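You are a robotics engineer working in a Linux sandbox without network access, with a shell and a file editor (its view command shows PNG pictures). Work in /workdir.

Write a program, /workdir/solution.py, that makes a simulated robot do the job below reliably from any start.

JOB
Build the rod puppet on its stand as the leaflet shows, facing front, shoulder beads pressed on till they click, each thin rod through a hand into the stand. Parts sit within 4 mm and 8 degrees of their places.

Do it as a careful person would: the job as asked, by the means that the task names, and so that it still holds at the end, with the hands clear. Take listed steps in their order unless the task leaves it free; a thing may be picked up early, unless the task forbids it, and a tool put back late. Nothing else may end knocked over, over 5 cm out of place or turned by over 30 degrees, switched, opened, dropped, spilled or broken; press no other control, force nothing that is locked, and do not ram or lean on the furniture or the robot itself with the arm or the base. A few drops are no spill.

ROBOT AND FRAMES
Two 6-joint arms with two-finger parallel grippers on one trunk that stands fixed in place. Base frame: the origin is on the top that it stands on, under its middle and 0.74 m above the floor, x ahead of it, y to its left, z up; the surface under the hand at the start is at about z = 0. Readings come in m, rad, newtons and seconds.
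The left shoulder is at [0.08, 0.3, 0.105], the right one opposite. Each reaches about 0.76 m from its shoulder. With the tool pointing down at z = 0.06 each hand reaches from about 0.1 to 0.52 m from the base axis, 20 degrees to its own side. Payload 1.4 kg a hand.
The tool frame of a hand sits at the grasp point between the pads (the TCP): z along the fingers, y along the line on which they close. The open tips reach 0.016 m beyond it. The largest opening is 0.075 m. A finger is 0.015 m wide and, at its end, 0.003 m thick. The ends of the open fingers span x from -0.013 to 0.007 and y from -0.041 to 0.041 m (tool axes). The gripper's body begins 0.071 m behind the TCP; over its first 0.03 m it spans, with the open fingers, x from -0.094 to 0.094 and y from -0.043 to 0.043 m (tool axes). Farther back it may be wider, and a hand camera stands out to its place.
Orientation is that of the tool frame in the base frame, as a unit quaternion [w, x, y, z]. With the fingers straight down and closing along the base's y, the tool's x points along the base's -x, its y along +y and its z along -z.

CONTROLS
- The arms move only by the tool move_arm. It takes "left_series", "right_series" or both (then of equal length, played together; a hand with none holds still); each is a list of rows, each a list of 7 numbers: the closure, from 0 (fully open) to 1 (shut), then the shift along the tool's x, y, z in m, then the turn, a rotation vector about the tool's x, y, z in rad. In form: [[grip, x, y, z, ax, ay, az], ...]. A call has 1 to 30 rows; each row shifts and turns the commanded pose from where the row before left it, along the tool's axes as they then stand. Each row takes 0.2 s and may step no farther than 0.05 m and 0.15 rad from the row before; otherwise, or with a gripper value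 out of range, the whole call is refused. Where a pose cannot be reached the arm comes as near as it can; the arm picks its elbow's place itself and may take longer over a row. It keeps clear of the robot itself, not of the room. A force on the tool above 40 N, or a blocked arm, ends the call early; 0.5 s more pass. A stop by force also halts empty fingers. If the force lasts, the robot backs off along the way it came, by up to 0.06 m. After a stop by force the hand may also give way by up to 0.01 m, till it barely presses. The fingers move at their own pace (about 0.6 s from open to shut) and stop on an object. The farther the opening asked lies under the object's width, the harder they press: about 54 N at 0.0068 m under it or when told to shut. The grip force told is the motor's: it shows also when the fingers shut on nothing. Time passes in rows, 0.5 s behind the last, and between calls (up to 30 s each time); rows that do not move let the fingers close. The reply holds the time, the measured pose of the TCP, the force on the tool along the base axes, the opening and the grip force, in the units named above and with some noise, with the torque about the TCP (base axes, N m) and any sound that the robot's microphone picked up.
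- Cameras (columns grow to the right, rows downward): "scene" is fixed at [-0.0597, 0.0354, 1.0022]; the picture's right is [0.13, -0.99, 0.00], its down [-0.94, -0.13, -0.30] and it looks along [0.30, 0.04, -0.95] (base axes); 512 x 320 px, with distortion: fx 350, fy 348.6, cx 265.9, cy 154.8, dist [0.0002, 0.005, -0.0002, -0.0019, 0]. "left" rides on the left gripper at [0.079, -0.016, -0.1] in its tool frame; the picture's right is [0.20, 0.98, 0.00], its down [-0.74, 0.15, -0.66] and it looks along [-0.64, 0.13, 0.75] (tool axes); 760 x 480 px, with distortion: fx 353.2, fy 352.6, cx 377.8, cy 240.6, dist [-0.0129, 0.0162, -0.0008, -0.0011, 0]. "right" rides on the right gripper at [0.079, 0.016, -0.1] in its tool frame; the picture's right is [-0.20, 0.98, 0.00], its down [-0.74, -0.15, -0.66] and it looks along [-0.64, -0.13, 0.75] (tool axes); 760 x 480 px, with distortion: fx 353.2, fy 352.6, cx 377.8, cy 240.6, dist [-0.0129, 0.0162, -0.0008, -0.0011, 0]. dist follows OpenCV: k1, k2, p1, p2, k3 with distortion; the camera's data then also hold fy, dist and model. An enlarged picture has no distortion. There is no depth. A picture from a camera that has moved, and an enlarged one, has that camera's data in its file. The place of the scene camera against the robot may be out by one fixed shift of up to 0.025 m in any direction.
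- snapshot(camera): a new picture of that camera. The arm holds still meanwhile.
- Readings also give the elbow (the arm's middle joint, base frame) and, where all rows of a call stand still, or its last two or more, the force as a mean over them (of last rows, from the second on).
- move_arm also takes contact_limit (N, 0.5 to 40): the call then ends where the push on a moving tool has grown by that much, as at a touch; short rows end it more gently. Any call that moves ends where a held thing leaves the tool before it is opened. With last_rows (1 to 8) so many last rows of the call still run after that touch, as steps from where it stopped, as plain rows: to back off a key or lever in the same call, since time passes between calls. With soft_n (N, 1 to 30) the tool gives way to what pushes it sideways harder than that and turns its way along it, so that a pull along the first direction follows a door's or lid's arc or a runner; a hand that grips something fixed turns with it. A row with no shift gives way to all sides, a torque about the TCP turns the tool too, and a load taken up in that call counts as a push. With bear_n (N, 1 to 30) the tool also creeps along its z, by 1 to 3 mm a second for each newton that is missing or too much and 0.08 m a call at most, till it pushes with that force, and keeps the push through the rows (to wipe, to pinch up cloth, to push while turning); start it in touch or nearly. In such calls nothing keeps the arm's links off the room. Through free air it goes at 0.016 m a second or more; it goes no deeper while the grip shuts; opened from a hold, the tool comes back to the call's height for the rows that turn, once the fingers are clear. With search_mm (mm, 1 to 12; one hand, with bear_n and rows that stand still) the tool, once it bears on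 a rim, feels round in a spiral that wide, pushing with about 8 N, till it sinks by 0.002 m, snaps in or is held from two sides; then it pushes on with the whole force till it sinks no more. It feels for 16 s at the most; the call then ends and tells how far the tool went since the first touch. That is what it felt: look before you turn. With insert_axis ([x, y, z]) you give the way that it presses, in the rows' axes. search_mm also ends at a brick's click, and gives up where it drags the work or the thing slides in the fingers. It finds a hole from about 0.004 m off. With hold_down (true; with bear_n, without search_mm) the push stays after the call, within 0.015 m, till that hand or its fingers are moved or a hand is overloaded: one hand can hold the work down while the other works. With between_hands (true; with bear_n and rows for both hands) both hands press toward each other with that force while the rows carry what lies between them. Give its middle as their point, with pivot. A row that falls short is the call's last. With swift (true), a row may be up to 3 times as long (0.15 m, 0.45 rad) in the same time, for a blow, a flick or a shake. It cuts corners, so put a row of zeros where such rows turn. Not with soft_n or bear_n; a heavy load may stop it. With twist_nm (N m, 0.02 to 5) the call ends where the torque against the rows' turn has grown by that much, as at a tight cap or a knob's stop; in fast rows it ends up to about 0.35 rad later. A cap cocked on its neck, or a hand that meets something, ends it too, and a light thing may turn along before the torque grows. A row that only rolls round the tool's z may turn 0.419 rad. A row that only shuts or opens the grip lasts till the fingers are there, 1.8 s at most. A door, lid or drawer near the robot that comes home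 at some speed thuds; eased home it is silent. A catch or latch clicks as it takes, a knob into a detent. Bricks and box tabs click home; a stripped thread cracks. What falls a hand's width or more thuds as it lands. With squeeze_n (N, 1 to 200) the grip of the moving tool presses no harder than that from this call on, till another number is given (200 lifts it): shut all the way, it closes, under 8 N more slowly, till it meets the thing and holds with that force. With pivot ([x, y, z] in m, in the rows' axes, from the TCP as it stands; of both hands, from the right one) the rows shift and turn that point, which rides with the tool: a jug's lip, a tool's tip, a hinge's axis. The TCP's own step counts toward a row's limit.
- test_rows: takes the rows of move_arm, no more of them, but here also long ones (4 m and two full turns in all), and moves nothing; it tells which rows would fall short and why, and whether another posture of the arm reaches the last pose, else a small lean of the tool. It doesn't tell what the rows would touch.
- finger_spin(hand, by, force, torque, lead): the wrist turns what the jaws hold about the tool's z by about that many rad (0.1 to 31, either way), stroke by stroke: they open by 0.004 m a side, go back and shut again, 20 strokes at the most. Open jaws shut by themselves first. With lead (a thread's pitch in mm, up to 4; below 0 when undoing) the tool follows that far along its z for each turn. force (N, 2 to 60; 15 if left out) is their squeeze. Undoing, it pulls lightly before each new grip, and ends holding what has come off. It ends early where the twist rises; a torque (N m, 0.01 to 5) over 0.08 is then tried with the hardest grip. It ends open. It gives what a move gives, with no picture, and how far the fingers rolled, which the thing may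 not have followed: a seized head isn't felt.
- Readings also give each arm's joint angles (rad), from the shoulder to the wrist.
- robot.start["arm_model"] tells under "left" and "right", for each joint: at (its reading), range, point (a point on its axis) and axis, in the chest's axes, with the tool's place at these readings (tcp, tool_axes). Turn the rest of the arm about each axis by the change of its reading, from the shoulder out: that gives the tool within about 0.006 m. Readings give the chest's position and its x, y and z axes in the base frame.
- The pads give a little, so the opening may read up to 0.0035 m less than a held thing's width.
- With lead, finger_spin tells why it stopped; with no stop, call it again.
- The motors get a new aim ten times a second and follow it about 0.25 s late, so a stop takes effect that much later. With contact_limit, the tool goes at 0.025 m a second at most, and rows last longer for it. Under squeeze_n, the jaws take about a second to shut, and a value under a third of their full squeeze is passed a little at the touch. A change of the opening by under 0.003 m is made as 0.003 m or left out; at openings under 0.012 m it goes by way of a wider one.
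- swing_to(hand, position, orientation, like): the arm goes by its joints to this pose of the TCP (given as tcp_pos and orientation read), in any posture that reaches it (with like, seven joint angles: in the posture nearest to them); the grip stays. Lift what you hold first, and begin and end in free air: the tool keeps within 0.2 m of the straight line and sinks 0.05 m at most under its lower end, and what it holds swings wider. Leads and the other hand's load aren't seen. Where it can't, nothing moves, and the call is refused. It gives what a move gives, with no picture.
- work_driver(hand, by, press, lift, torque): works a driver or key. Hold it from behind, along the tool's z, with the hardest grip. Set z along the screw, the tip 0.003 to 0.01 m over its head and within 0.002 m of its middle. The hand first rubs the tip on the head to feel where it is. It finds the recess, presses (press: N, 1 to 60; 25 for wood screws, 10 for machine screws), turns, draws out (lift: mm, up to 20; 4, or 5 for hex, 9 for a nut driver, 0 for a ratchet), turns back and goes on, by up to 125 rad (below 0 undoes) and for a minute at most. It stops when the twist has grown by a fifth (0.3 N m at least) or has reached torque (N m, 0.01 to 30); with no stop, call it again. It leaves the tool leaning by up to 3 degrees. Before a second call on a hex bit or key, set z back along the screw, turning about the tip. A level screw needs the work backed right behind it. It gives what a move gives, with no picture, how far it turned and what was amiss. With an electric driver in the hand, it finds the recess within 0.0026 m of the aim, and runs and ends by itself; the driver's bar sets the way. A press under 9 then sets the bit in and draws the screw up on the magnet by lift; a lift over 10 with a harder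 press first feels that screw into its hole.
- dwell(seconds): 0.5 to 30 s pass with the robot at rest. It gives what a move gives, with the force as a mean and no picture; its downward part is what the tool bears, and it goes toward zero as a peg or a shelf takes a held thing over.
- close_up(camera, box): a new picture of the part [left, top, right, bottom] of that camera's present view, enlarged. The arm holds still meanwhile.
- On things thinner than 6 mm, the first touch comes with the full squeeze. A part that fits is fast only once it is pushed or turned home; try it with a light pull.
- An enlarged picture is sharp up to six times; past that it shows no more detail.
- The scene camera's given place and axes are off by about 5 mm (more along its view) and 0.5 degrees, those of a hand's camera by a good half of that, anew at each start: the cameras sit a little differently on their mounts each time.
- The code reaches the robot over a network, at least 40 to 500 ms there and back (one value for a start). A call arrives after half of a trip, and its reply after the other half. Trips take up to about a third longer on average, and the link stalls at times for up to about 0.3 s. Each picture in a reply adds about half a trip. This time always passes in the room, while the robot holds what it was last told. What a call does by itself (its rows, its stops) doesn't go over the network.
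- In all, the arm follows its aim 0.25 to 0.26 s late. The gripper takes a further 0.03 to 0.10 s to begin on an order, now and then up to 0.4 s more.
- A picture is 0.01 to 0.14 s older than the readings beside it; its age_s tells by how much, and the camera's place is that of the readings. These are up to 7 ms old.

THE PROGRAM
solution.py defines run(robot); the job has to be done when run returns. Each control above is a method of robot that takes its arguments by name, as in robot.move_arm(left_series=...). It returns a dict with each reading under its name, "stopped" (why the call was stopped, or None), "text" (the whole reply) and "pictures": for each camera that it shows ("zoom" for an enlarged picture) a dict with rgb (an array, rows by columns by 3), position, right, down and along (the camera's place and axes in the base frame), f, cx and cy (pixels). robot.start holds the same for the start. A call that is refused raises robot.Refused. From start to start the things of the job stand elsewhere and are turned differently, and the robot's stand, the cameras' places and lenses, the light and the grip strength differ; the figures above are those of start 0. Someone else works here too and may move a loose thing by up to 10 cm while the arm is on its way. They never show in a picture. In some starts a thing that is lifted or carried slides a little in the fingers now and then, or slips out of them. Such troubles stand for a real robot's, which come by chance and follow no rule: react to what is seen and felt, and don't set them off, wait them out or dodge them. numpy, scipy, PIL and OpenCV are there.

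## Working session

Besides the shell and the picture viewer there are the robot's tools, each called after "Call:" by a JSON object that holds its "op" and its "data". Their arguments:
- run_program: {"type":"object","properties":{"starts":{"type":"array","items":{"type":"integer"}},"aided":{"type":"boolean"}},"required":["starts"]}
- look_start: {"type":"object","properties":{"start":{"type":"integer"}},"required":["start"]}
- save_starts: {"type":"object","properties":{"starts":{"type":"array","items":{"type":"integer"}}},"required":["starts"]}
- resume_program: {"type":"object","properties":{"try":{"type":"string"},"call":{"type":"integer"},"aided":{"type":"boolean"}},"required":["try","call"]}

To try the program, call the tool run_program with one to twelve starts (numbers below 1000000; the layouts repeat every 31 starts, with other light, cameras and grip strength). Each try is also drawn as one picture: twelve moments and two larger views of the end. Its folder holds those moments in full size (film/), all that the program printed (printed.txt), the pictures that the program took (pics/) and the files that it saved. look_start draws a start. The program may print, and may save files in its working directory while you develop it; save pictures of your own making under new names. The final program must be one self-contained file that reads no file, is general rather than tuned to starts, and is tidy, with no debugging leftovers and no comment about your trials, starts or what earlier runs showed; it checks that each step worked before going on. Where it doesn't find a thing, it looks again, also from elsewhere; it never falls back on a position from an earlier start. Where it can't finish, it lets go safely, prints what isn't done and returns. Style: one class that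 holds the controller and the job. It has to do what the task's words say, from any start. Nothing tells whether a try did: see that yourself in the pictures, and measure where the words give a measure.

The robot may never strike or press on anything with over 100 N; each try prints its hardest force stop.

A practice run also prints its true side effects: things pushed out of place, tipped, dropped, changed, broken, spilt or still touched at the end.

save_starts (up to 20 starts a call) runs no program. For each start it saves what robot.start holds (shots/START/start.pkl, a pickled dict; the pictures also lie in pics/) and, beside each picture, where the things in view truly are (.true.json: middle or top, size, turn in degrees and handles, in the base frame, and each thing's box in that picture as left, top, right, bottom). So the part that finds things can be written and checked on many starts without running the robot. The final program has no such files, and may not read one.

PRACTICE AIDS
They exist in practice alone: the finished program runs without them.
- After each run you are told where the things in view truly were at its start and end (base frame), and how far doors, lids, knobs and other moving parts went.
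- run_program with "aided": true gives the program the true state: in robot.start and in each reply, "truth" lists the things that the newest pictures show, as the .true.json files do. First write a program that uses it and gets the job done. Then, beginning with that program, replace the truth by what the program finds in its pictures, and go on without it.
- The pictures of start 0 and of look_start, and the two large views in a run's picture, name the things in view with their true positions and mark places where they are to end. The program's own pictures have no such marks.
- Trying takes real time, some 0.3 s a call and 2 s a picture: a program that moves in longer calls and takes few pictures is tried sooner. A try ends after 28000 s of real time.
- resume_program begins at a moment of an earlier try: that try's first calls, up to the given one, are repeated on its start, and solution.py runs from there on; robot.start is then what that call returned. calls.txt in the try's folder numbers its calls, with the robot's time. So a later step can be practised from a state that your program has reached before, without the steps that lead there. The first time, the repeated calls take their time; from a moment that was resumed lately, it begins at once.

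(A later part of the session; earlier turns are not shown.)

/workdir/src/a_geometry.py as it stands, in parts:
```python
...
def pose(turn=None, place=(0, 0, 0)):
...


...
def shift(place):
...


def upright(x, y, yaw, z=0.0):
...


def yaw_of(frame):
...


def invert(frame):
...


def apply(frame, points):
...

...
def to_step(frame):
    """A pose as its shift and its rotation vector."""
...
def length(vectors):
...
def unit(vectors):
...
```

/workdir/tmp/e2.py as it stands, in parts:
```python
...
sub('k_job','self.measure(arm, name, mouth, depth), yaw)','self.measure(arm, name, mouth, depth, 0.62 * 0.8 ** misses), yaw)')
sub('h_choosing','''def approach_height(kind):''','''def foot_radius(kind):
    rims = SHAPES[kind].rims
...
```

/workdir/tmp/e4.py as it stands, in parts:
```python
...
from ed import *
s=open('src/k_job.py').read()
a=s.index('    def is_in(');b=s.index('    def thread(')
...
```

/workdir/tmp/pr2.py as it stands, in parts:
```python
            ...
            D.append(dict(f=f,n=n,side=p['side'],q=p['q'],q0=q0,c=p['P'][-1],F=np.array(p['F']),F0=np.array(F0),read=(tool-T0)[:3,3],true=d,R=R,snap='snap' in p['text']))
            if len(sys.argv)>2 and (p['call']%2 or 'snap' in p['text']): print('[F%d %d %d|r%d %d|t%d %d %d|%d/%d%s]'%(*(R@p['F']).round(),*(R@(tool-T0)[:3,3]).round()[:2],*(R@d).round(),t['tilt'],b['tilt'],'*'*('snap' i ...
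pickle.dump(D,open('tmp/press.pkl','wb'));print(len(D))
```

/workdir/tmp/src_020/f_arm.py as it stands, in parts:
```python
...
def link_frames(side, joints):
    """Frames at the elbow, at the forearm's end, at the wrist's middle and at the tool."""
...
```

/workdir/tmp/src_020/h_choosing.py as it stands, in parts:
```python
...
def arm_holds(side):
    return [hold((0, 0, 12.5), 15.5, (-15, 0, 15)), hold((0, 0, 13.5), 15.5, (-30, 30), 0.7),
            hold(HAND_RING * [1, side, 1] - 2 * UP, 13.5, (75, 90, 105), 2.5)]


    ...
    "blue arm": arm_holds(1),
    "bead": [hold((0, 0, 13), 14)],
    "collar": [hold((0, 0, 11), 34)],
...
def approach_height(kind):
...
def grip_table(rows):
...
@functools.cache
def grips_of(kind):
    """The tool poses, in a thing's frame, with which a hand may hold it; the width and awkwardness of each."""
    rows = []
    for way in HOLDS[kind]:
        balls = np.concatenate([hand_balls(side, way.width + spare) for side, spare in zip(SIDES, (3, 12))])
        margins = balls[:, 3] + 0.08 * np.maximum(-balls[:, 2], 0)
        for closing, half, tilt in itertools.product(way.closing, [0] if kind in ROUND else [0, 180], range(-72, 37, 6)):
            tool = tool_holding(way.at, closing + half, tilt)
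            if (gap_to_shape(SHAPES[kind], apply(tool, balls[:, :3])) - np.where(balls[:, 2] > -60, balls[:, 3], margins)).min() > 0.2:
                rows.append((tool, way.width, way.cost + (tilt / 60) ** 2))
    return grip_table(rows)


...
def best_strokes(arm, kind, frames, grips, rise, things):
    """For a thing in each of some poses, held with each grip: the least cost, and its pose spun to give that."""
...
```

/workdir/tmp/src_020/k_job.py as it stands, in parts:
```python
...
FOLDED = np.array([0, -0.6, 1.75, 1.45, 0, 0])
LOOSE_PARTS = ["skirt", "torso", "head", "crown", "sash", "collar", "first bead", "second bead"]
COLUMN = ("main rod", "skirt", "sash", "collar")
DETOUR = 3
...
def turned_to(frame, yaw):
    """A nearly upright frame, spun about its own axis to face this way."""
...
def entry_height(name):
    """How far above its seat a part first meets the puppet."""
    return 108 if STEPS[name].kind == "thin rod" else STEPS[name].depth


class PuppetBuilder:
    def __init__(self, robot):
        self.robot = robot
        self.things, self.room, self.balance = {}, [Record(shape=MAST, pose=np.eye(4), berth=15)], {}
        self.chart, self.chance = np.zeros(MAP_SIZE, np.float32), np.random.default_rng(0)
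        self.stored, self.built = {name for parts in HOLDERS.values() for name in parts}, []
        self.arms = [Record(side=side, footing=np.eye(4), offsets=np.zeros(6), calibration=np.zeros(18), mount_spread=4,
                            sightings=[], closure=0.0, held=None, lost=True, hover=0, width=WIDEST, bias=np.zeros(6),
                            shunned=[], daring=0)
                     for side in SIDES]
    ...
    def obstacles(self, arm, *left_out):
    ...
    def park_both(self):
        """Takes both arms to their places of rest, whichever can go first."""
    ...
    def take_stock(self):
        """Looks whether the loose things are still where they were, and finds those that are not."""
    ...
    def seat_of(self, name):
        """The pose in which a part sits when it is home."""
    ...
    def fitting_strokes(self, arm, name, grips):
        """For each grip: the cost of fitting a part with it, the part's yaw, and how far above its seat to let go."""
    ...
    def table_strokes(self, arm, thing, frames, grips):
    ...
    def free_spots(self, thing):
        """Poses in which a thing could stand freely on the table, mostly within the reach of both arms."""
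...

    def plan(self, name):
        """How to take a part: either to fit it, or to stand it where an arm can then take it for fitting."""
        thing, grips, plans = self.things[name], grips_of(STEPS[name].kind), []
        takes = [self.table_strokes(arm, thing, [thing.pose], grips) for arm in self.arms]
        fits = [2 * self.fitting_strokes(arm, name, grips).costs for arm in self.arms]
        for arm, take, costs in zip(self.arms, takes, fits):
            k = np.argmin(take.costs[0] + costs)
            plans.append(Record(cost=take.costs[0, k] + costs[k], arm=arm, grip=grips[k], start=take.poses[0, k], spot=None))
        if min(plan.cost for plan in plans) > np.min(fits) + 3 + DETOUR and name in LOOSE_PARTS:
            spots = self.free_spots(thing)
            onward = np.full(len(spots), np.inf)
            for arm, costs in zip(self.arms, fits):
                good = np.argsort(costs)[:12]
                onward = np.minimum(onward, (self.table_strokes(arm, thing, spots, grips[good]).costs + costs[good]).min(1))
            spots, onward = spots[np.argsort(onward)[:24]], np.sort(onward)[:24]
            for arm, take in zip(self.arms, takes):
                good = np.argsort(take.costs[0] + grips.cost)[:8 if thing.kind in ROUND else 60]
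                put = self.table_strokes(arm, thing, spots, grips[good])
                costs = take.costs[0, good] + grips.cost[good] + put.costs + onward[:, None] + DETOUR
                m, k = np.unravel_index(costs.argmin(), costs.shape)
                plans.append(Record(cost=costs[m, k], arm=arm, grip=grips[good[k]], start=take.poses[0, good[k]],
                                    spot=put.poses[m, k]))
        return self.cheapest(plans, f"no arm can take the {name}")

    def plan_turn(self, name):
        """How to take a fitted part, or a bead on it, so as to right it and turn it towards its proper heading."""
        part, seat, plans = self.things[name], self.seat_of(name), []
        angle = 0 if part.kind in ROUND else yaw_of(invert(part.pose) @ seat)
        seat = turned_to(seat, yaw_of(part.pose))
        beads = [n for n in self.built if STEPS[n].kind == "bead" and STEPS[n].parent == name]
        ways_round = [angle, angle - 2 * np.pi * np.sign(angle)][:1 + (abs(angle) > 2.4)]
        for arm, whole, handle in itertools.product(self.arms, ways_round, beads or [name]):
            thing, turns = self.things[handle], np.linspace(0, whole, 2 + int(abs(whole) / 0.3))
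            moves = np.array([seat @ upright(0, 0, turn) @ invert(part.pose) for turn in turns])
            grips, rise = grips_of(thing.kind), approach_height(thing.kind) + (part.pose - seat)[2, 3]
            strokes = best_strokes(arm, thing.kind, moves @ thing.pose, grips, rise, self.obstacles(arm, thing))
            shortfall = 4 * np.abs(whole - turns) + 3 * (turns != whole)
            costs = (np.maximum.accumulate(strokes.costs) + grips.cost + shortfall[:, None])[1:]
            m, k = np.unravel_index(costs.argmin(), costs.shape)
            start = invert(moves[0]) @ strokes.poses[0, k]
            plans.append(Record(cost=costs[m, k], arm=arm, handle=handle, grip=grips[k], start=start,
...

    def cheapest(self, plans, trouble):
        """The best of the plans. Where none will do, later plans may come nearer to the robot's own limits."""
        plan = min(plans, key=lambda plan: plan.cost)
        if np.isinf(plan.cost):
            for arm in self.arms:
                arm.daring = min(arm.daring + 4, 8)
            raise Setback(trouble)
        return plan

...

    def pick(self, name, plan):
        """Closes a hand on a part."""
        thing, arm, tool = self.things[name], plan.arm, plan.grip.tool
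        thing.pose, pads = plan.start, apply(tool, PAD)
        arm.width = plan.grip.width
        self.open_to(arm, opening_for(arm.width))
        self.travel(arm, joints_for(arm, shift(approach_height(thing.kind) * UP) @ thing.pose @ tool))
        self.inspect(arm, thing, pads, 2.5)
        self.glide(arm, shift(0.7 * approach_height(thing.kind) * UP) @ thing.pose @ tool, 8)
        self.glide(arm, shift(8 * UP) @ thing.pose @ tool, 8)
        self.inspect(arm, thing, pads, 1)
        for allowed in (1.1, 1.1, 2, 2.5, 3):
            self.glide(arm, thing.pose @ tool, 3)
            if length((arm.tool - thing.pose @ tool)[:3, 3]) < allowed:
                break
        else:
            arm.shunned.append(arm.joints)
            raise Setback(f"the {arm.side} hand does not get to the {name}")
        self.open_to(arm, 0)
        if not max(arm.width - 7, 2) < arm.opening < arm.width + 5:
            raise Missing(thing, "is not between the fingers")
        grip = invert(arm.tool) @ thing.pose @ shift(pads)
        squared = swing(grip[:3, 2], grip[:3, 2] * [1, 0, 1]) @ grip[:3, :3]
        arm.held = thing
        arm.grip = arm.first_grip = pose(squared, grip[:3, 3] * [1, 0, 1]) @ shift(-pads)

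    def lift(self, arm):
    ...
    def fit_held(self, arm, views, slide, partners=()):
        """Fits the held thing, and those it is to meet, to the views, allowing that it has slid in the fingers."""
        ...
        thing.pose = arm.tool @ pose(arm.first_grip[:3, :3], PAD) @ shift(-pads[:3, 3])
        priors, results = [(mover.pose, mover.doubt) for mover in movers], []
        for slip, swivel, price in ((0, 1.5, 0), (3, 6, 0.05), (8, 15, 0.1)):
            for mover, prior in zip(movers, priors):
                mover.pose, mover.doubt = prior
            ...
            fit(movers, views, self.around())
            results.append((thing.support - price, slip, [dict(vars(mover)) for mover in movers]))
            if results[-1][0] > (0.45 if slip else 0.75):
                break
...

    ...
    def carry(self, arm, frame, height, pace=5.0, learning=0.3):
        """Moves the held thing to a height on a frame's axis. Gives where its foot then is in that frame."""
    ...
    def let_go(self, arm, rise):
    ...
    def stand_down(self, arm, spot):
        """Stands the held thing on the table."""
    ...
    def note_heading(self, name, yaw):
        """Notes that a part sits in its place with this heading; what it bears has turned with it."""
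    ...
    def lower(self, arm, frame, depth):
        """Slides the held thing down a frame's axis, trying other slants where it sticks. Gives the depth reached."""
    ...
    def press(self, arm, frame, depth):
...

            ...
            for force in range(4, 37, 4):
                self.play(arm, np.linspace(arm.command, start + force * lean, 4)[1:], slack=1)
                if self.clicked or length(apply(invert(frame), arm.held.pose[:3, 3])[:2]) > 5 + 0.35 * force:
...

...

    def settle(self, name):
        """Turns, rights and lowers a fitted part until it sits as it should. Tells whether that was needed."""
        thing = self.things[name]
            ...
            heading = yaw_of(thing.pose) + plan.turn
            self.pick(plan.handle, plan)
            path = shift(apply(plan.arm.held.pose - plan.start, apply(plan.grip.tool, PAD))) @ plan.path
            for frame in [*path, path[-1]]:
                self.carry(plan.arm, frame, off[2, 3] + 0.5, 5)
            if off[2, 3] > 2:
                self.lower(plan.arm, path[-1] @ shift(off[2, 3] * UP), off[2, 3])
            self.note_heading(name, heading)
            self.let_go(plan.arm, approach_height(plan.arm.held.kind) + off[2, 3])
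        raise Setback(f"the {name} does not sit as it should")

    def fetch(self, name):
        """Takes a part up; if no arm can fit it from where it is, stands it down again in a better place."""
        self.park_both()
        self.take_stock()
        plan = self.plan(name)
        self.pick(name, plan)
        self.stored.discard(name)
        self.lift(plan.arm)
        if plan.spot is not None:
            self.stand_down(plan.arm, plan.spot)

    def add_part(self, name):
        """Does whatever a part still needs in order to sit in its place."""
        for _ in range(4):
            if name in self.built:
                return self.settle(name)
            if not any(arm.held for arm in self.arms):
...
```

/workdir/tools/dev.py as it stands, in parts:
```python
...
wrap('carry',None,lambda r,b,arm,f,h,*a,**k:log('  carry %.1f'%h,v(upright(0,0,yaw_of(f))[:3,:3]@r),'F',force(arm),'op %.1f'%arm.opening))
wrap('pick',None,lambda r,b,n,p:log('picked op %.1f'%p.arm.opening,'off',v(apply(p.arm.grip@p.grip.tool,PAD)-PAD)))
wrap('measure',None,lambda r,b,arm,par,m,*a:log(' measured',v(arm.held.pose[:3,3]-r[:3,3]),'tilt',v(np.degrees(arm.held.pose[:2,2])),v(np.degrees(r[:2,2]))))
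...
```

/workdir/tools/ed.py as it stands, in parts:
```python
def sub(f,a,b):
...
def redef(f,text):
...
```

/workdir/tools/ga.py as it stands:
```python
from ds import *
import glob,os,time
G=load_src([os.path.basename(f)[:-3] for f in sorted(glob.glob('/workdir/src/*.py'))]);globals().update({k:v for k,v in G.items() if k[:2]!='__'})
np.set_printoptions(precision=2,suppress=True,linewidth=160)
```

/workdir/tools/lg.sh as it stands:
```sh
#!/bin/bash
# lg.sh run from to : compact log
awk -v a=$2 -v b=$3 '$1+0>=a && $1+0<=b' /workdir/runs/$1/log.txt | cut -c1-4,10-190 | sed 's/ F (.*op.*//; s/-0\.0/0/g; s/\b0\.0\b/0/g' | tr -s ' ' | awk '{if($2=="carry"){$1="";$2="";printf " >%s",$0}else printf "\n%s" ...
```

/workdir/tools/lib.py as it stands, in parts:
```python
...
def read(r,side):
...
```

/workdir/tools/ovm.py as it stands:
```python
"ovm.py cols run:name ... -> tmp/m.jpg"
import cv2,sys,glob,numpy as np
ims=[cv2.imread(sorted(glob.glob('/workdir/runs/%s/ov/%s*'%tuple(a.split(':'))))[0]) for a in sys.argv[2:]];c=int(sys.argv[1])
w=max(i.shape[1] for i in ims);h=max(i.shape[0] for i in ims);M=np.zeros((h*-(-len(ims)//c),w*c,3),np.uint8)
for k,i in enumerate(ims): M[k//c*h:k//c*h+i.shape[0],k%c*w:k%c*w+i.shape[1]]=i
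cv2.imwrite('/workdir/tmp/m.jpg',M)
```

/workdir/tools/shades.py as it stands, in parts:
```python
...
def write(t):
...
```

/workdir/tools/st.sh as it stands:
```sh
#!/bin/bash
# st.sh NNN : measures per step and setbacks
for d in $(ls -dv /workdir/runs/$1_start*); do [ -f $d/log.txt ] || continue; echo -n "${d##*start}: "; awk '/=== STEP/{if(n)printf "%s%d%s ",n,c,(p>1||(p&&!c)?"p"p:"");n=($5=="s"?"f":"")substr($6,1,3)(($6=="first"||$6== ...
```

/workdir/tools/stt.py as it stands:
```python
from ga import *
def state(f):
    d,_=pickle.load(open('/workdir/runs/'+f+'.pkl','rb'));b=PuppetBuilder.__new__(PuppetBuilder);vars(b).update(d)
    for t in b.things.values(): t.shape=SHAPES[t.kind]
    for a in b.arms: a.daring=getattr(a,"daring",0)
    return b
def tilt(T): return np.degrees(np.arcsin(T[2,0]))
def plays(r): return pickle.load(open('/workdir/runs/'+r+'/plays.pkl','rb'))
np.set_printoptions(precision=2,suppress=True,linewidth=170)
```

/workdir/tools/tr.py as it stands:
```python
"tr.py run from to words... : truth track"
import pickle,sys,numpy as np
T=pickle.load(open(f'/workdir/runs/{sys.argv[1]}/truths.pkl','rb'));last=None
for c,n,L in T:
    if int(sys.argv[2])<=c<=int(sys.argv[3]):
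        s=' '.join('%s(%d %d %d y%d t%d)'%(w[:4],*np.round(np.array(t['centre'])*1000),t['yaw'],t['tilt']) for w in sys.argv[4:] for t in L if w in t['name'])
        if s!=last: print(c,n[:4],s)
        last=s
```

```bash
cd /workdir; export OPENBLAS_NUM_THREADS=1; tools/st.sh 021; grep -h END runs/021*/log.txt | cut -c1-200; python tmp/pr2.py 021 v
```

```text
33: mai2 ski3 sas3 tor2p2 red3 blu1 p1
 372 SETBACK measure Setback the torso is not seen
 378 SETBACK persist Setback the blue arm cannot be fitted as it is held
 378 ERROR [('build', 2197), ('persist', 2184), ('add_part', 2160), ('mount', 2073)] Setback('the blue arm cannot be fitted a
37: mai3 ski2 sas2 tor2 red3 blu2 1b12 2b2 ftor0p1 col2 hea2 cro2 ftor0 1t4 2t4 1t0p1 2t0 hea0 cro0 1t0 2t0 hea0 cro0 end0 p0
 396 STOPPED stopped in row 3 (right hand): the arm was blocked (hand on something outside); the commanded pose is now the me
 406 STOPPED stopped in row 3 (right hand): the arm was blocked (hand on something outside); the commanded pose is now the me
 413 STOPPED stopped in row 3 (right hand): the arm was blocked (hand on something outside); the commanded pose is now the me
42: mai4 ski2 sas2 tor2p2 red2 blu2 1b9 2b3p2 ftor0 col3 hea2 cro2 ftor0 1t4 2t4 1t0p1 2t0 hea0 cro0 1t0 2t0 hea0 cro0 end0 p0
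 403 STOPPED stopped in row 3 (right hand): the arm was blocked (hand on something outside); the commanded pose is now the me
 416 STOPPED stopped in row 3 (right hand): the arm was blocked (hand on something outside); the commanded pose is now the me
 424 STOPPED stopped in row 3 (right hand): the arm was blocked (hand on something outside); the commanded pose is now the me
 815 1648 END -2 -3 1 -1 rod-1(-3.1 0.5 z0 t2) rod+1(-0.7 -1.1 z0 t1)
 828 1464 END 1 -3 2 2 rod-1(-1.0 -0.5 z0 t2) rod+1(-1.8 -0.6 z0 t1)

37 392 r z [ 0.7 -0.2 -0.7] [F3 -1 11|r-2 -1|t-1 0 0|0/2][F0 2 14|r-7 0|t-4 0 -2|1/1]Traceback (most recent call last):
  File "/workdir/tmp/pr2.py", line 14, in <module>
    T0=link_frames(p['side'],p['q0'])[3]@shift(PAD);n+=1;b0,t0=get(p['call']-1);q0=p['q0'];F0=[x for x in P if x['call']==p['call']-1][0]['F']
                                                                                              ~~~~~~~~~~~~~~~~~~~~~~~~~~~~~~~~~~~~~~~~^^^
IndexError: list index out of range
```

```bash
cd /workdir; export OPENBLAS_NUM_THREADS=1; sed -i "s/F0=\[x for x in P if x\['call'\]==p\['call'\]-1\]\[0\]\['F'\]/F0=0/; s/and (p\['call'\]%2 or 'snap' in p\['text'\])/and (len(sys.argv)>3 or p['call']%2 or 'snap' in p['text'])/; s/b0,t0=get(p\['call'\]-1)/b0,t0=get(max(c for c,n,_ in TT if c<p['call'] and n=='move_arm'))/" tmp/pr2.py; python tmp/pr2.py 021 v v; grep STOPPED runs/021_start37/log.txt | head -1; tools/lg.sh 021_start37 380 425 | grep -v " fit" | cut -c1-200; tools/lg.sh 021_start33 345 378 | cut -c1-170
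```

```text
37 392 r z [ 0.7 -0.2 -0.7] [F5 -3 9|r-1 -1|t0 0 0|0/2][F3 -1 11|r-2 -1|t-1 0 0|0/2][F3 -1 15|r-4 -1|t-2 0 -1|0/2][F0 2 14|r-7 0|t-4 0 -2|1/1][F0 -1 3|r-4 -1|t-4 -1 -2|1/1]
37 401 r z [ 0.6 -0.2 -0.7] [F0 2 5|r-1 -1|t-1 -1 0|1/1][F3 0 9|r-2 -1|t-1 0 0|1/1][F2 0 13|r-4 0|t-1 0 0|1/1][F2 1 16|r-4 0|t-1 0 0|1/1][F6 -1 22|r-6 1|t-2 0 0|1/1][F-1 1 2|r-2 0|t-2 0 0|1/1]
37 410 r z [ 0.6 -0.2 -0.7] [F4 -2 10|r-1 0|t0 0 0|1/1][F4 0 12|r-2 0|t0 0 0|1/2][F4 -1 18|r-4 0|t-1 0 0|1/2][F-1 0 2|r-2 0|t-1 0 0|1/2]
37 445 r z [ 0.7  0.1 -0.7] [F4 -2 6|r-2 1|t-1 1 -5|0/1][F4 -1 7|r-2 0|t-1 1 -5|0/1][F2 1 10|r-4 1|t-1 1 -5|1/1][F5 -1 16|r-4 1|t0 1 -6|1/1*]
37 489 r z [-0.5  0.3 -0.8] [F-2 1 4|r1 -1|t1 -1 -3|1/1][F0 1 7|r2 -2|t1 -1 -4|2/2][F1 1 11|r2 -2|t2 -2 -4|2/2][F-1 2 16|r3 -3|t2 -2 -5|3/2*]
42 398 r z [ 0.6 -0.2 -0.7] [F6 -1 8|r-1 0|t0 0 -3|0/1][F5 -2 13|r-2 -1|t-1 0 -3|0/1][F4 -2 13|r-3 0|t-1 0 -3|0/1][F3 -2 16|r-4 0|t-1 0 -3|0/1][F4 -1 19|r-6 1|t-1 0 -3|0/1][F-1 0 3|r-2 0|t-1 0 -3|0/1]
42 412 r z [ 0.7 -0.2 -0.7] [F6 -2 9|r-2 -1|t-1 0 0|0/1][F4 -1 11|r-2 -1|t-1 0 0|0/2][F4 0 14|r-4 0|t-1 0 0|0/2][F3 0 16|r-5 0|t-1 0 0|0/2][F1 1 5|r-2 -1|t-2 0 0|0/2]
42 420 r z [ 0.7 -0.2 -0.7] [F6 -1 9|r-1 0|t0 1 1|0/2][F5 -1 11|r-2 1|t0 1 1|1/2][F5 0 15|r-4 1|t-1 1 1|1/2][F5 -1 17|r-5 1|t-1 1 1|1/2][F2 -1 3|r-1 0|t-1 0 1|1/2]
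42 442 r z [ 0.7  0.2 -0.7] [F6 -5 9|r-1 0|t0 0 -1|0/1][F4 -3 11|r-1 0|t-1 0 -1|0/1][F5 -4 14|r-3 0|t-1 0 -1|0/1][F5 -2 18|r-4 0|t-1 0 -1|0/1][F1 1 18|r-5 0|t-1 0 -1|0/1][F1 1 19|r-5 1|t-1 0 -1|0/1][F3 0 23|r-6 0|t-2 0 -2|0/1*]
42 528 l z [ 0.5  0.2 -0.8] [F2 4 8|r-1 1|t1 0 -1|1/1][F3 2 9|r-1 1|t2 0 -1|2/1][F1 2 11|r-1 0|t2 0 -1|2/1][F2 1 16|r-3 -1|t1 0 -2|1/1*]50
 396  840 STOPPED stopped in row 3 (right hand): the arm was blocked (hand on something outside); the commanded pose is now the measured one
 > -4.0 (0.9 0.8 0.2) > 7.0 (1.4 0.3 8.2)
 384 measured (0.7 0.2 8.2) tilt (0.4 1.6) (-0.1 0.2) > 3.0 (1.1 0.7 4.6) > 3.0 (1.2 1.0 3.4) > 3.0 (0.8 1.1 4.9) > 3.0 (0.3 0.7 4.0) > -2.0 (0 0.6 -3.0) > -6.5 (-0.5 0.1 -2.8) > -6.3 (-0.2 0.1 -4.0)
 396 STOPPED stopped in row 3 (right hand): the arm was blocked (hand on something outside); the commanded pose is now the measured one
 397 press False
 400 measured (0.1 1.0 -6.5) tilt (-2.0 -0.1) (-0.3 -0.8)
 406 STOPPED stopped in row 3 (right hand): the arm was blocked (hand on something outside); the commanded pose is now the measured one
 407 press False
 409 measured (0.3 0.6 -6.5) tilt (-0.4 0.5) (-0.5 -0.4)
 413 STOPPED stopped in row 3 (right hand): the arm was blocked (hand on something outside); the commanded pose is now the measured one
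 414 press False
 421 measured (-3.9 -1.2 21.1) tilt (0.5 0.4) (0.1 0.5) > 8.0 (-2.0 0.1 6.8)
 425 measured (-1.8 0 6.1) tilt (0.4 0.7) (0.1 0.3)

 345 plan blue arm right tilt -24 w13 cost 12.6 at(153 -453 72) (0.00)
 349 fit r blue arm s73/260 d(-0.8 -0.2 0.4) r(0.2 -0.5 -1.7)
 353 fit r blue arm s65/254 d(-0.2 0.4 0.4) r(-0.3 -0.3 0.2)
 355 picked op 12.1 off (0.9 0 0.3)
 359 fit r blue arm s32/63 d(1.6 0.4 0.1) r(0.7 0.3 -8.2)
 359 fit r blue arm s41/66 d(5.7 -2.7 -5.6) r(4.8 7.3 -6.2)
 359 fit r blue arm s40/78 d(5.5 -4.0 -2.2) r(-0.4 -1.0 -10.2)
 366 fit rll torso s61/744 d(0.1 -0.2 0) r(-0.5 -0.5 -0.7)
 366 fit rll torso s67/681 d(0.3 -0.7 -0.1) r(-0.6 -0.4 0) blue arm s13/500 d(-2.0 3.2 -4.3) r(0.1 0.1 11.0)
 366 fit rll torso s68/683 d(0.2 -0.4 -0.1) r(-0.5 -0.5 0) blue arm s12/572 d(-1.7 -1.2 -4.7) r(0.6 2.8 4.5)
 366 fit rll torso s69/679 d(0.2 -0.3 -0.2) r(-0.5 -0.5 0) blue arm s32/104 d(-36.8 7.9 60.2) r(-14.5 -52.2 8.0)
 366 measured (-35.2 7.1 78.5) tilt (-45.6 9.0) (-0.5 0.5) > 8.0 (0.1 -3.2 49.0)
 372 align left (-1.1 7.1 -5.7)
 372 fit lrl torso s16/752 d(0.2 -0.6 0.1) r(0.7 0.6 -17.1)
 372 fit lrl torso s17/700 d(0.4 0.1 0.2) r(0.3 -0.2 -1.0) blue arm s28/220 d(-4.0 -0.2 3.2) r(-1.0 -2.3 0)
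 372 fit lrl torso s17/692 d(0.4 -0.1 0.3) r(0.5 -0.3 -0.7) blue arm s36/138 d(-0.6 3.6 14.9) r(-2.2 -3.6 4.4)
 372 fit lrl torso s17/703 d(0 -0.2 0.3) r(0.2 -0.2 -0.4) blue arm s30/168 d(-11.0 5.8 10.8) r(-4.3 -8.9 4.5)
 372 SETBACK measure Setback the torso is not seen
 373 fit r blue arm s38/54 d(0.5 -1.9 1.0) r(-0.6 -0.4 2.6)
 373 fit r blue arm s39/86 d(-11.2 3.8 0.3) r(-6.6 -14.9 10.5)
 373 fit r blue arm s26/108 d(-11.1 3.5 -0.5) r(-8.4 -16.7 13.4)
 374 fit r blue arm s38/42 d(1.2 1.2 0) r(0.8 -0.2 -4.6)
 374 fit r blue arm s35/41 d(0.2 2.3 -4.4) r(-0.7 -2.7 -3.6)
 374 fit r blue arm s22/63 d(-4.4 3.4 -6.8) r(-5.6 -13.0 -3.4)
 375 fit r blue arm s42/63 d(-0.4 3.5 -0.3) r(-1.7 -1.1 3.2)
 375 fit r blue arm s34/111 d(-12.0 3.2 -0.7) r(-5.9 -11.3 10.6)
 375 fit r blue arm s34/114 d(-17.2 4.4 11.1) r(-7.0 -17.9 8.1)
 376 fit r blue arm s44/62 d(-1.1 3.5 -0.5) r(-1.8 -1.1 3.0)
 376 fit r blue arm s39/98 d(-8.3 3.2 -3.8) r(-6.6 -8.9 10.4)
 376 fit r blue arm s47/86 d(-12.0 4.8 8.9) r(-8.3 -12.9 9.4)
 377 fit r blue arm s43/65 d(-1.6 3.5 -0.8) r(-1.9 -1.5 3.0)
 377 fit r blue arm s41/105 d(-11.2 3.3 -4.5) r(-6.6 -10.0 9.7)
 377 fit r blue arm s46/85 d(-12.8 4.9 9.2) r(-7.3 -10.6 8.9)
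 378 fit r blue arm s41/65 d(-1.7 3.5 0) r(-2.1 -1.4 2.8)
 378 fit r blue arm s39/101 d(-13.8 4.3 5.9) r(-8.0 -12.1 9.6)
 378 fit r blue arm s43/93 d(-13.4 5.0 10.4) r(-7.4 -11.8 8.2)
 378 SETBACK persist Setback the blue arm cannot be fitted as it is held
 378 ERROR [('build', 2197), ('persist', 2184), ('add_part', 2160), ('mount', 2073)] Setback('the blue arm cannot be fitted as it is held')
```

```bash
cd /workdir; export OPENBLAS_NUM_THREADS=1; python tools/tr.py 021_start33 352 368 blue-c; python - <<'E'
import sys;sys.path.insert(0,'tools')
from stt import *
for r in ['021_start37','021_start42','019_start6','019_start8','019_start10','019_start14']:
  o=''
  for p in plays(r):
    if p['by'][-1]=='press' and len(p['P'])==3:
        A=link_frames(p['side'],np.array([p['q0'],p['c0'],p['P'][-1],p['q']]))[3]
        d=length((A[2]-A[0])[:3,3]);bl='blocked' in p['text']
        if d>38 or bl: o+=' %d/%.2f/s%d/m%.1f%s'%(d,length(to_step(invert(A[0])@A[2])[3:]),length((A[2]-A[1])[:3,3]),unit((A[2]-A[1])[:3,3])@(A[3]-A[0])[:3,3],'B|'*bl)
  print(r,o)
E
python tools/ovm.py 1 021_start33:0366; python - <<'E'
import cv2,numpy as np
a=cv2.imread('/workdir/tmp/m.jpg');b=[cv2.imread('/workdir/runs/021_start33/ov/%s_bluearm.jpg'%k) for k in('0349','0353','0359')]
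cv2.imwrite('/workdir/tmp/m.jpg',np.vstack([np.hstack(b),a]))
E
```

```text
352 snap blue(125 -438 54 y-108 t3)
355 move blue(125 -438 55 y-107 t3)
356 move blue(125 -439 67 y-107 t3)
357 move blue(137 -447 53 y-115 t45)
358 move blue(137 -447 68 y-115 t45)
361 move blue(331 -236 149 y-97 t39)
363 move blue(331 -235 150 y-97 t39)
365 move blue(332 -235 151 y-96 t39)
367 move blue(312 -229 112 y-112 t86)
368 move blue(313 -229 112 y-112 t86)
021_start37  59/0.21/s29/m1.3 86/0.31/s28/m3.4 109/0.41/s27/m3.4 132/0.50/s26/m-4.5B| 56/0.21/s28/m1.9 81/0.31/s27/m2.2 105/0.40/s26/m1.0 129/0.50/s25/m3.2 150/0.60/s24/m-7.2B| 57/0.20/s29/m1.6 84/0.31/s28/m2.6 108/0.42/s27/m-4.2B| 48/0.18/s25/m1.2 71/0.27/s24/m2.3 93/0.36/s24/m1.3 54/0.20/s19/m1.5 72/0.27/s19/m1.8
021_start42  55/0.19/s29/m1.3 82/0.30/s28/m2.6 106/0.40/s27/m1.5 131/0.50/s26/m3.4 152/0.60/s25/m-6.8B| 56/0.20/s29/m1.3 83/0.30/s28/m2.7 108/0.40/s27/m2.3 132/0.50/s26/m-5.3B| 57/0.21/s29/m1.7 85/0.31/s28/m2.8 109/0.41/s27/m2.6 133/0.51/s26/m-6.7B| 48/0.18/s25/m1.6 71/0.27/s24/m2.2 92/0.36/s23/m1.3 113/0.45/s22/m1.9 133/0.54/s22/m2.2 151/0.63/s21/m4.0 50/0.20/s17/m1.1 66/0.28/s16/m2.3
019_start6  50/0.18/s41/m2.7 73/0.27/s25/m1.8 95/0.35/s24/m1.5 118/0.45/s24/m1.2 139/0.54/s23/m2.9 40/0.16/s46/m5.5 56/0.22/s21/m2.5 74/0.29/s20/m3.5 90/0.36/s19/m1.4 107/0.44/s19/m3.0 122/0.51/s18/m2.8 136/0.58/s17/m1.0 151/0.66/s17/m1.3 165/0.73/s16/m-2.8B|
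019_start8  50/0.18/s57/m5.3 70/0.26/s25/m1.8 93/0.35/s24/m1.0 116/0.44/s24/m3.4 39/0.15/s30/m3.9 55/0.22/s20/m2.6 72/0.29/s19/m2.3 89/0.36/s19/m2.9 104/0.43/s18/m2.6 118/0.50/s17/m2.0 133/0.57/s17/m1.2 147/0.65/s16/m1.3 161/0.72/s15/m-7.6B| 38/0.15/s43/m4.5 53/0.21/s19/m2.3 70/0.28/s19/m2.3 86/0.35/s18/m0.9
019_start10  38/0.15/s29/m2.5 54/0.22/s19/m1.5 72/0.29/s18/m1.6 88/0.37/s18/m1.1 40/0.17/s15/m1.5 53/0.23/s14/m2.3 65/0.29/s14/m1.8 77/0.34/s14/m2.8 87/0.40/s13/m1.9 98/0.45/s13/m1.1 109/0.51/s12/m1.4 120/0.57/s12/m1.5
019_start14  40/0.15/s36/m3.8 56/0.22/s20/m1.8 75/0.30/s20/m1.6 93/0.37/s19/m1.3 51/0.21/s19/m2.0 68/0.28/s18/m2.6 83/0.35/s18/m1.5 99/0.42/s17/m3.6 112/0.49/s17/m2.1 126/0.55/s16/m1.4 140/0.62/s16/m1.1 153/0.70/s15/m2.7
```

View /workdir/tmp/m.jpg

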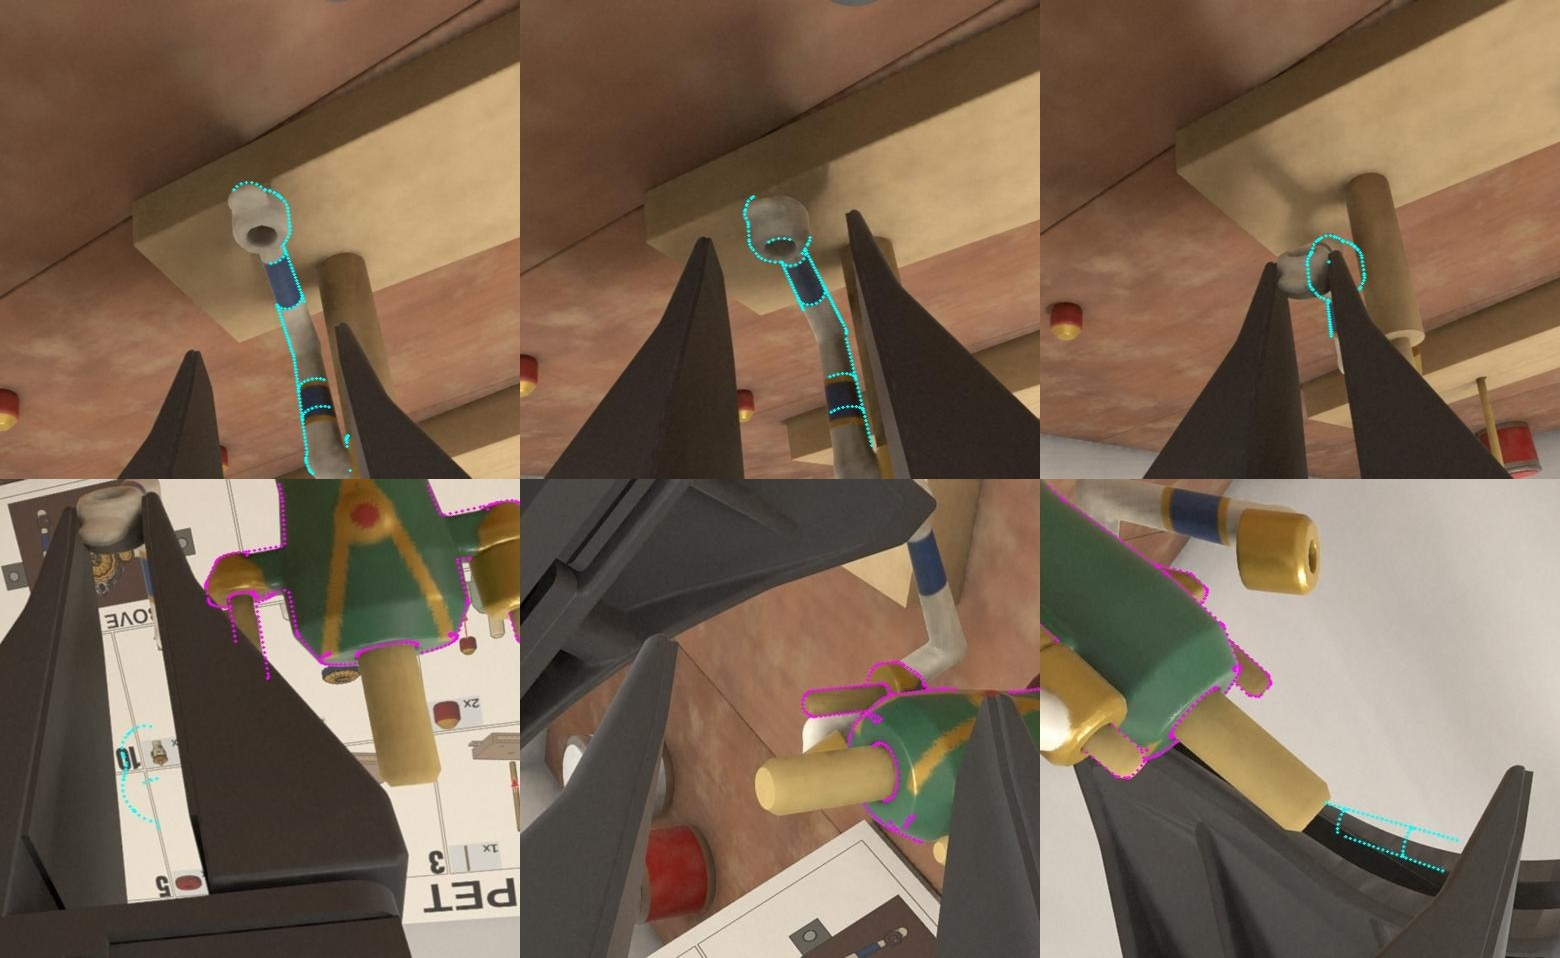

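```bash
cd /workdir; export OPENBLAS_NUM_THREADS=1; grep -h " plan " runs/019*/log.txt runs/021*/log.txt | sed 's/first //; s/second //; s/red //; s/blue //; s/main rod/main/; s/thin rod/thin/' | awk '{t=($NF=="(0.00)")?"":"T"; h[$4 t " " $8]++}END{for(k in h)printf "%s:%d; ",k,h[k];print ""}'; python - <<'E'
import sys;sys.path.insert(0,'tools')
from ed import *
redef('h_choosing','''
def hold(at, width, closing=(0,), cost=0.0, tilt=60, firm=True):
    """A way to hold a thing: the pads' middle, the width there, and the lines of closing in degrees from its x.

    The hand had better not tilt by more than the given degrees. Only a firm hold will do for lifting."""
    return Record(at=np.array(at, float), width=width, closing=closing, cost=cost, tilt=tilt, firm=firm)
''')
sub('h_choosing','13.5, (75, 90, 105), 2.5)]','13.5, (75, 90, 105), 2.5, firm=False)]')
sub('h_choosing','[hold((0, 0, 13), 14)]','[hold((0, 0, 13), 14, tilt=35)]')
sub('h_choosing','def grips_of(kind):','def grips_of(kind, lifting=True):')
sub('h_choosing','    for way in HOLDS[kind]:\n','    for way in [way for way in HOLDS[kind] if way.firm or not lifting]:\n')
sub('h_choosing','(tilt / 60) ** 2','(tilt / way.tilt) ** 2')
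sub('k_job','np.linspace(arm.command, start + force * lean, 4)[1:], slack=1)','np.linspace(arm.command, start + force * lean, 3)[1:], slack=1)')
sub('k_job','''            results.append((thing.support - price, slip, [dict(vars(mover)) for mover in movers]))
''','''            shown = max(shown, thing.shown)
            thing.support *= min(1.4 * thing.shown / shown, 1)
            results.append((thing.support - price, slip, [dict(vars(mover)) for mover in movers]))
''')
sub('k_job','''        priors, results = [(mover.pose, mover.doubt) for mover in movers], []
''','''        priors, results, shown = [(mover.pose, mover.doubt) for mover in movers], [], 1
''')
s=open('src/k_job.py').read()
a=s.index('    def plan(self, name):');b=s.index('    def cheapest')
s=s[:a]+'''    def plan(self, name):
        """How to take a part: either to fit it, or to leave it where an arm can then take it for fitting."""
        thing, grips, plans = self.things[name], grips_of(STEPS[name].kind), []
        takes = [self.table_strokes(arm, thing, [thing.pose], grips) for arm in self.arms]
        fits = [2 * self.fitting_strokes(arm, name, grips).costs for arm in self.arms]
        for arm, take, costs in zip(self.arms, takes, fits):
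            k = np.argmin(take.costs[0] + costs)
            plans.append(plan_of(take.costs[0, k] + costs[k], arm, name, grips[k], take.poses[0, k]))

        def onward(frames):
            options = [(arm, np.argsort(costs)[:40 if name in POSTS else 12], costs) for arm, costs in zip(self.arms, fits)]
            return DETOUR + np.min([(self.table_strokes(arm, thing, frames, grips[good]).costs + costs[good]).min(1)
                                    for arm, good, costs in options], 0)

        awkward = min(plan.cost for plan in plans) > np.min(fits) + 3 + DETOUR
        if awkward and name in LOOSE_PARTS:
            spots = self.free_spots(thing)
            rest = onward(spots)
            spots, rest = spots[np.argsort(rest)[:24]], np.sort(rest)[:24]
            for arm, take in zip(self.arms, takes):
                good = np.argsort(take.costs[0] + grips.cost)[:8 if thing.kind in ROUND else 60]
                put = self.table_strokes(arm, thing, spots, grips[good])
                costs = take.costs[0, good] + grips.cost[good] + put.costs + rest[:, None]
                m, k = np.unravel_index(costs.argmin(), costs.shape)
                plans.append(plan_of(costs[m, k], arm, name, grips[good[k]], take.poses[0, good[k]], spot=put.poses[m, k]))
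        if awkward and name in POSTS and name in self.stored:
            plans += self.turning_plans(thing, name, thing.pose, (np.pi, -np.pi), onward)
        return self.cheapest(plans, f"no arm can take the {name}")

    def turning_plans(self, part, handle, seat, ways_round, onward):
        """Plans to turn a part on its seat, by the named handle, as far as pays given the onward costs of its poses."""
        thing, plans = self.things[handle], []
        grips, rise = grips_of(thing.kind, lifting=False), approach_height(thing.kind) + (part.pose - seat)[2, 3]
        for whole in ways_round:
            turns = np.linspace(0, whole, 2 + int(abs(whole) / 0.3))
            moves = np.array([seat @ upright(0, 0, turn) @ invert(part.pose) for turn in turns])
            rest = onward(moves @ part.pose)
            for arm in self.arms:
                strokes = best_strokes(arm, thing.kind, moves @ thing.pose, grips, rise, self.obstacles(arm, thing))
                costs = (np.maximum.accumulate(strokes.costs) + grips.cost + rest[:, None])[1:]
                m, k = np.unravel_index(costs.argmin(), costs.shape)
                start = invert(moves[0]) @ strokes.poses[0, k]
                plans.append(plan_of(costs[m, k], arm, handle, grips[k], start, path=moves[1:m + 2] @ start, turn=turns[m + 1]))
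        return plans

    def plan_turn(self, name):
        """How to take a fitted part, or a bead on it, so as to right it and turn it towards its proper heading."""
        part, seat, plans = self.things[name], self.seat_of(name), []
        angle = 0 if part.kind in ROUND else yaw_of(invert(part.pose) @ seat)
        ways_round = [angle, angle - 2 * np.pi * np.sign(angle)][:1 + (abs(angle) > 2.4)]

        def onward(frames):
            left = np.abs([yaw_of(invert(frame) @ seat) for frame in frames]) * (part.kind not in ROUND)
            return 4 * left + 3 * (left > 0.01)

        for handle in [n for n in self.built if STEPS[n].kind == "bead" and STEPS[n].parent == name] or [name]:
            plans += self.turning_plans(part, handle, turned_to(seat, yaw_of(part.pose)), ways_round, onward)
        return self.cheapest(plans, f"no arm can turn the {name}")

'''+s[b:]
open('src/k_job.py','w').write(s)
sub('k_job','''class PuppetBuilder:
''','''def plan_of(cost, arm, name, grip, start, spot=None, path=None, turn=0.0):
    """A way to take the named thing: to fit it, to stand it on a spot, or to turn it along a path."""
    return Record(cost=cost, arm=arm, name=name, grip=grip, start=start, spot=spot, path=path, turn=turn)


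class PuppetBuilder:
''')
sub('k_job','''    def pick(self, name, plan):
        """Closes a hand on a part."""
        thing, arm, tool = self.things[name], plan.arm, plan.grip.tool
''','''    def pick(self, plan):
        """Closes a hand on a part."""
        thing, arm, tool = self.things[plan.name], plan.arm, plan.grip.tool
''')
sub('k_job','''            self.pick(plan.handle, plan)
            path = shift(apply(plan.arm.held.pose - plan.start, apply(plan.grip.tool, PAD))) @ plan.path
            for frame in [*path, path[-1]]:
                self.carry(plan.arm, frame, off[2, 3] + 0.5, 5)
            if off[2, 3] > 2:
                self.lower(plan.arm, path[-1] @ shift(off[2, 3] * UP), off[2, 3])
            self.note_heading(name, heading)
''','''            self.pick(plan)
            self.turn(plan, off[2, 3])
            self.note_heading(name, heading)
''')
sub('k_job','''    def settle(self, name):
''','''    def turn(self, plan, height):
        """Leads a part that was just taken along its plan's path, this high above it, and then down onto its seat."""
        arm = plan.arm
        path = shift(apply(arm.held.pose - plan.start, apply(plan.grip.tool, PAD))) @ plan.path
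        for frame in [*path, path[-1]]:
            self.carry(arm, frame, height + 0.5, 5)
        if height > 2:
            self.lower(arm, path[-1] @ shift(height * UP), height)

    def settle(self, name):
''')
redef('k_job','''
    def fetch(self, name):
        """Takes a part up. If no arm can fit it from where it is, turns it there or stands it in a better place."""
        self.park_both()
        self.take_stock()
        plan = self.plan(name)
        self.pick(plan)
        if plan.path is not None:
            self.turn(plan, 0)
            self.let_go(plan.arm, approach_height(STEPS[name].kind))
            return
        self.stored.discard(name)
        self.lift(plan.arm)
        if plan.spot is not None:
            self.stand_down(plan.arm, plan.spot)
''')
E
sed -i "s/wrap('pick',None,lambda r,b,n,p:/wrap('pick',None,lambda r,b,p:/" tools/dev.py
cat > tools/tplan3.py <<'E'
"plan all steps offline from the first saved state of runs"
from stt import *
for r in sys.argv[1:]:
    b=state(r+'/state_a_main_rod');o='';t0=time.time()
    for a in b.arms: a.joints=FOLDED+[0.7*SIDES[a.side],0,0,0,0,0]
    for n in STEPS:
        t=b.things[n];o+=' | '+n[:4]
        try:
            for _ in range(3):
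                p=b.plan(n);o+=' %s%d/%d:%.0f'%(p.arm.side[0],round(tilt(p.grip.tool)),p.grip.width,p.cost)
                if p.path is not None: t.pose=p.path[-1];o+=' swing%d'%np.degrees(p.turn);continue
                if p.spot is None:
                    f=b.fitting_strokes(p.arm,n,grip_table([tuple(p.grip)]));d=f.drops[0];o+=' drop%d'%d if d else '';t.pose=turned_to(b.seat_of(n),f.yaws[0]);break
                t.pose=p.spot
            b.built.append(n);b.stored.discard(n)
            while t.kind not in ROUND and abs(yaw_of(invert(t.pose)@b.seat_of(n)))>.01:
                p=b.plan_turn(n);o+=' turn%d %s%d/%d:%.0f'%(np.degrees(p.turn),p.arm.side[0],round(tilt(p.grip.tool)),p.grip.width,p.cost);t.pose=t.pose@upright(0,0,p.turn)
        except Setback as e: o+=' FAIL'
        t.pose=b.seat_of(n)
    print(r,'%.0fs'%(time.time()-t0),'|'.join(x for x in o.split('|') if x[1:4] in('tor','red','blu') or '/14' in x or len(x.split())>2 or 'FAIL' in x),flush=True)
E
python tools/tplan3.py 021_start33 021_start37 021_start42 019_start4 019_start7 019_start8 > tmp/a.txt & python tools/tplan3.py 019_start9 019_start10 019_start12 019_start13 019_start14 019_start34; wait; cat tmp/a.txt
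```

```text
torsoT w6:3; skirt w39:15; main w12:15; torso w6:1; thin w12:24; collar w34:10; torsoT w14:7; headT w43:1; bead w14:33; torso w64:7; head w10:11; torso w29:11; arm w13:2; planT can:7; armT w15:1; skirt w45:1; arm w15:27; crown w37:10; sash w39:22; 
019_start9 13s  sash l-6/39:11 r-48/39:6 | tors r-42/64:6 | red  r-54/15:8 | blue FAIL | firs r-36/14:6 | seco r-42/14:7 
019_start10 10s  tors l-30/64:12 r-48/29:5 | red  r-30/15:5 | blue r-24/15:6 | firs r-30/14:5 | seco r-30/14:5 
019_start12 9s  tors r-48/29:8 | red  l-42/15:5 | blue l-30/15:6 | firs l-42/14:9 | seco r-36/14:6 | head l-24/10:9 l-42/10:4 
019_start13 10s  tors l-12/29:11 r-42/29:6 | red  r-30/15:5 | blue r-24/15:7 | firs r-30/14:6 | seco r-30/14:5 
019_start14 12s  skir l-24/45:10 l-60/39:5 | tors l-54/6:9 | red  r-30/15:5 | blue r-42/15:6 | firs r-30/14:6 | seco r-30/14:5 
019_start34 6s  tors l-42/64:7 | red  l-48/15:6 | blue r-48/15:6 | firs l-36/14:6 | seco r-42/14:7 
021_start33 11s  tors r-42/29:11 turn-100 l-72/6:5 | red  l-72/15:11 | blue r6/15:10 swing-147 r-42/15:4 | firs r-24/14:5 | seco r-30/14:5 
021_start37 8s  tors l-42/64:8 | red  r-42/15:9 | blue r-36/15:5 | firs r-42/14:7 | seco r-36/14:6 
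021_start42 12s  tors l-24/29:12 l-42/64:6 | red  l-48/15:5 | blue r-36/15:5 | firs r-42/14:7 | seco r12/14:12 l-30/14:6 
019_start4 10s  tors l-12/29:10 r-48/29:5 | red  r-30/15:5 | blue r-18/15:8 | firs r-18/14:10 | seco r-24/14:4 
019_start7 8s  tors l-54/29:8 | red  r-30/15:5 | blue r-30/15:7 | firs r-36/14:6 | seco r-30/14:5 
019_start8 9s  tors l-18/29:11 r-54/29:6 | red  l-42/15:6 | blue r-36/15:5 | firs r-42/14:7 | seco r-36/14:6 
```

```bash
cd /workdir; export OPENBLAS_NUM_THREADS=1; grep " plan .*arm" runs/019_start9/log.txt | cut -c1-120; python - <<'E'
import sys;sys.path.insert(0,'tools')
from stt import *
b=state('019_start9/state_a_blue_arm');name='blue arm';th=b.things[name]
for a in b.arms: a.joints=FOLDED+[0.7*SIDES[a.side],0,0,0,0,0]
grips=grips_of(th.kind)
print([(n,t.pose[:2,3].round(),round(np.degrees(yaw_of(t.pose)))) for n,t in b.things.items() if n in('stand','blue arm','rod holder','second thin rod')])
for a in b.arms:
    t=b.table_strokes(a,th,[th.pose],grips).costs[0];ft=b.fitting_strokes(a,name,grips).costs
    print(a.side,len(grips),'take',np.isfinite(t).sum(),'fit',np.isfinite(ft).sum(),'both',np.isfinite(t+ft).sum())
    f=lambda c:[(round(np.degrees(np.arctan2(g.tool[1,1],g.tool[0,1]))),round(tilt(g.tool))) for g in grips[np.isfinite(c)]]
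    print(f(t)[::3],f(ft)[::3])
b=state('019_start9/state_a_main_rod');print(b.things[name].pose,th.pose)
E
```

```text
 440  692 plan red arm right tilt -53 w15 cost 7.7 at(296 -401 73)  (0.00)
 479  759 plan blue arm right tilt -35 w13 cost 8.9 at(371 -432 73)  (0.00)
[('stand', array([ 326., -158.]), -144), ('rod holder', array([ 544., -329.]), -147), ('second thin rod', array([ 587., -386.]), -147), ('blue arm', array([ 371., -432.]), -113)]
left 178 take 0 fit 30 both 0
[] [(165, -72), (165, -54), (180, -72), (180, -54), (-165, -72), (-165, -54), (150, -72), (150, -54), (-150, -72), (-150, -54)]
right 178 take 60 fit 20 both 20
[(165, -72), (165, -54), (165, -36), (165, -18), (180, -72), (180, -54), (180, -36), (180, -18), (-165, -72), (-165, -54), (-165, -36), (-165, -18), (150, -72), (150, -54), (150, -36), (150, -18), (-150, -72), (-150, -54), (-150, -36), (-150, -18)] [(165, -60), (165, -42), (180, -48), (-165, -54), (150, -60), (150, -42), (-150, -48)]
[[  -0.38    0.92    0.01  371.01]
 [  -0.92   -0.38   -0.06 -431.85]
 [  -0.05   -0.03    1.     73.1 ]
 [   0.      0.      0.      1.  ]] [[  -0.38    0.92    0.01  371.01]
 [  -0.92   -0.38   -0.06 -431.85]
 [  -0.05   -0.03    1.     73.1 ]
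 [   0.      0.      0.      1.  ]]
```

```bash
cd /workdir; export OPENBLAS_NUM_THREADS=1; python - <<'E'
import sys;sys.path.insert(0,'tools')
from stt import *
name='blue arm'
for f in ('blue_arm','main_rod'):
    b=state('019_start9/state_a_'+f);th=b.things[name]
    for a in b.arms: a.joints=FOLDED+[0.7*SIDES[a.side],0,0,0,0,0]
    if f=='main_rod':
        for n in list(STEPS)[:5]: b.things[n].pose=b.seat_of(n);b.built.append(n);b.stored.discard(n)
    grips=grips_of(th.kind);print(f,np.degrees(yaw_of(invert(b.things['stand'].pose)@b.things['torso'].pose)))
    for a in b.arms:
        t=b.table_strokes(a,th,[th.pose],grips).costs[0];F=b.fitting_strokes(a,name,grips);ft=F.costs
        print(a.side,'take',np.isfinite(t).sum(),t.min(),'fit',np.isfinite(ft).sum(),ft.min(),'both',(t+2*ft).min())
    try: p=b.plan(name);print(p.cost,p.arm.side,p.turn)
    except Exception as e: print(repr(e))
E
```

```text
blue_arm 2.8014319579307823
left take 0 inf fit 30 4.14484630923509 both inf
right take 60 1.0434279745780075 fit 20 4.298715021744341 both 9.948192832327054
9.948192832327054 right 0.0
main_rod -2.104544997021801e-15
left take 0 inf fit 30 4.145768964560723 both inf
right take 60 1.043826711149228 fit 0 inf both inf
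Setback('no arm can take the blue arm')
```

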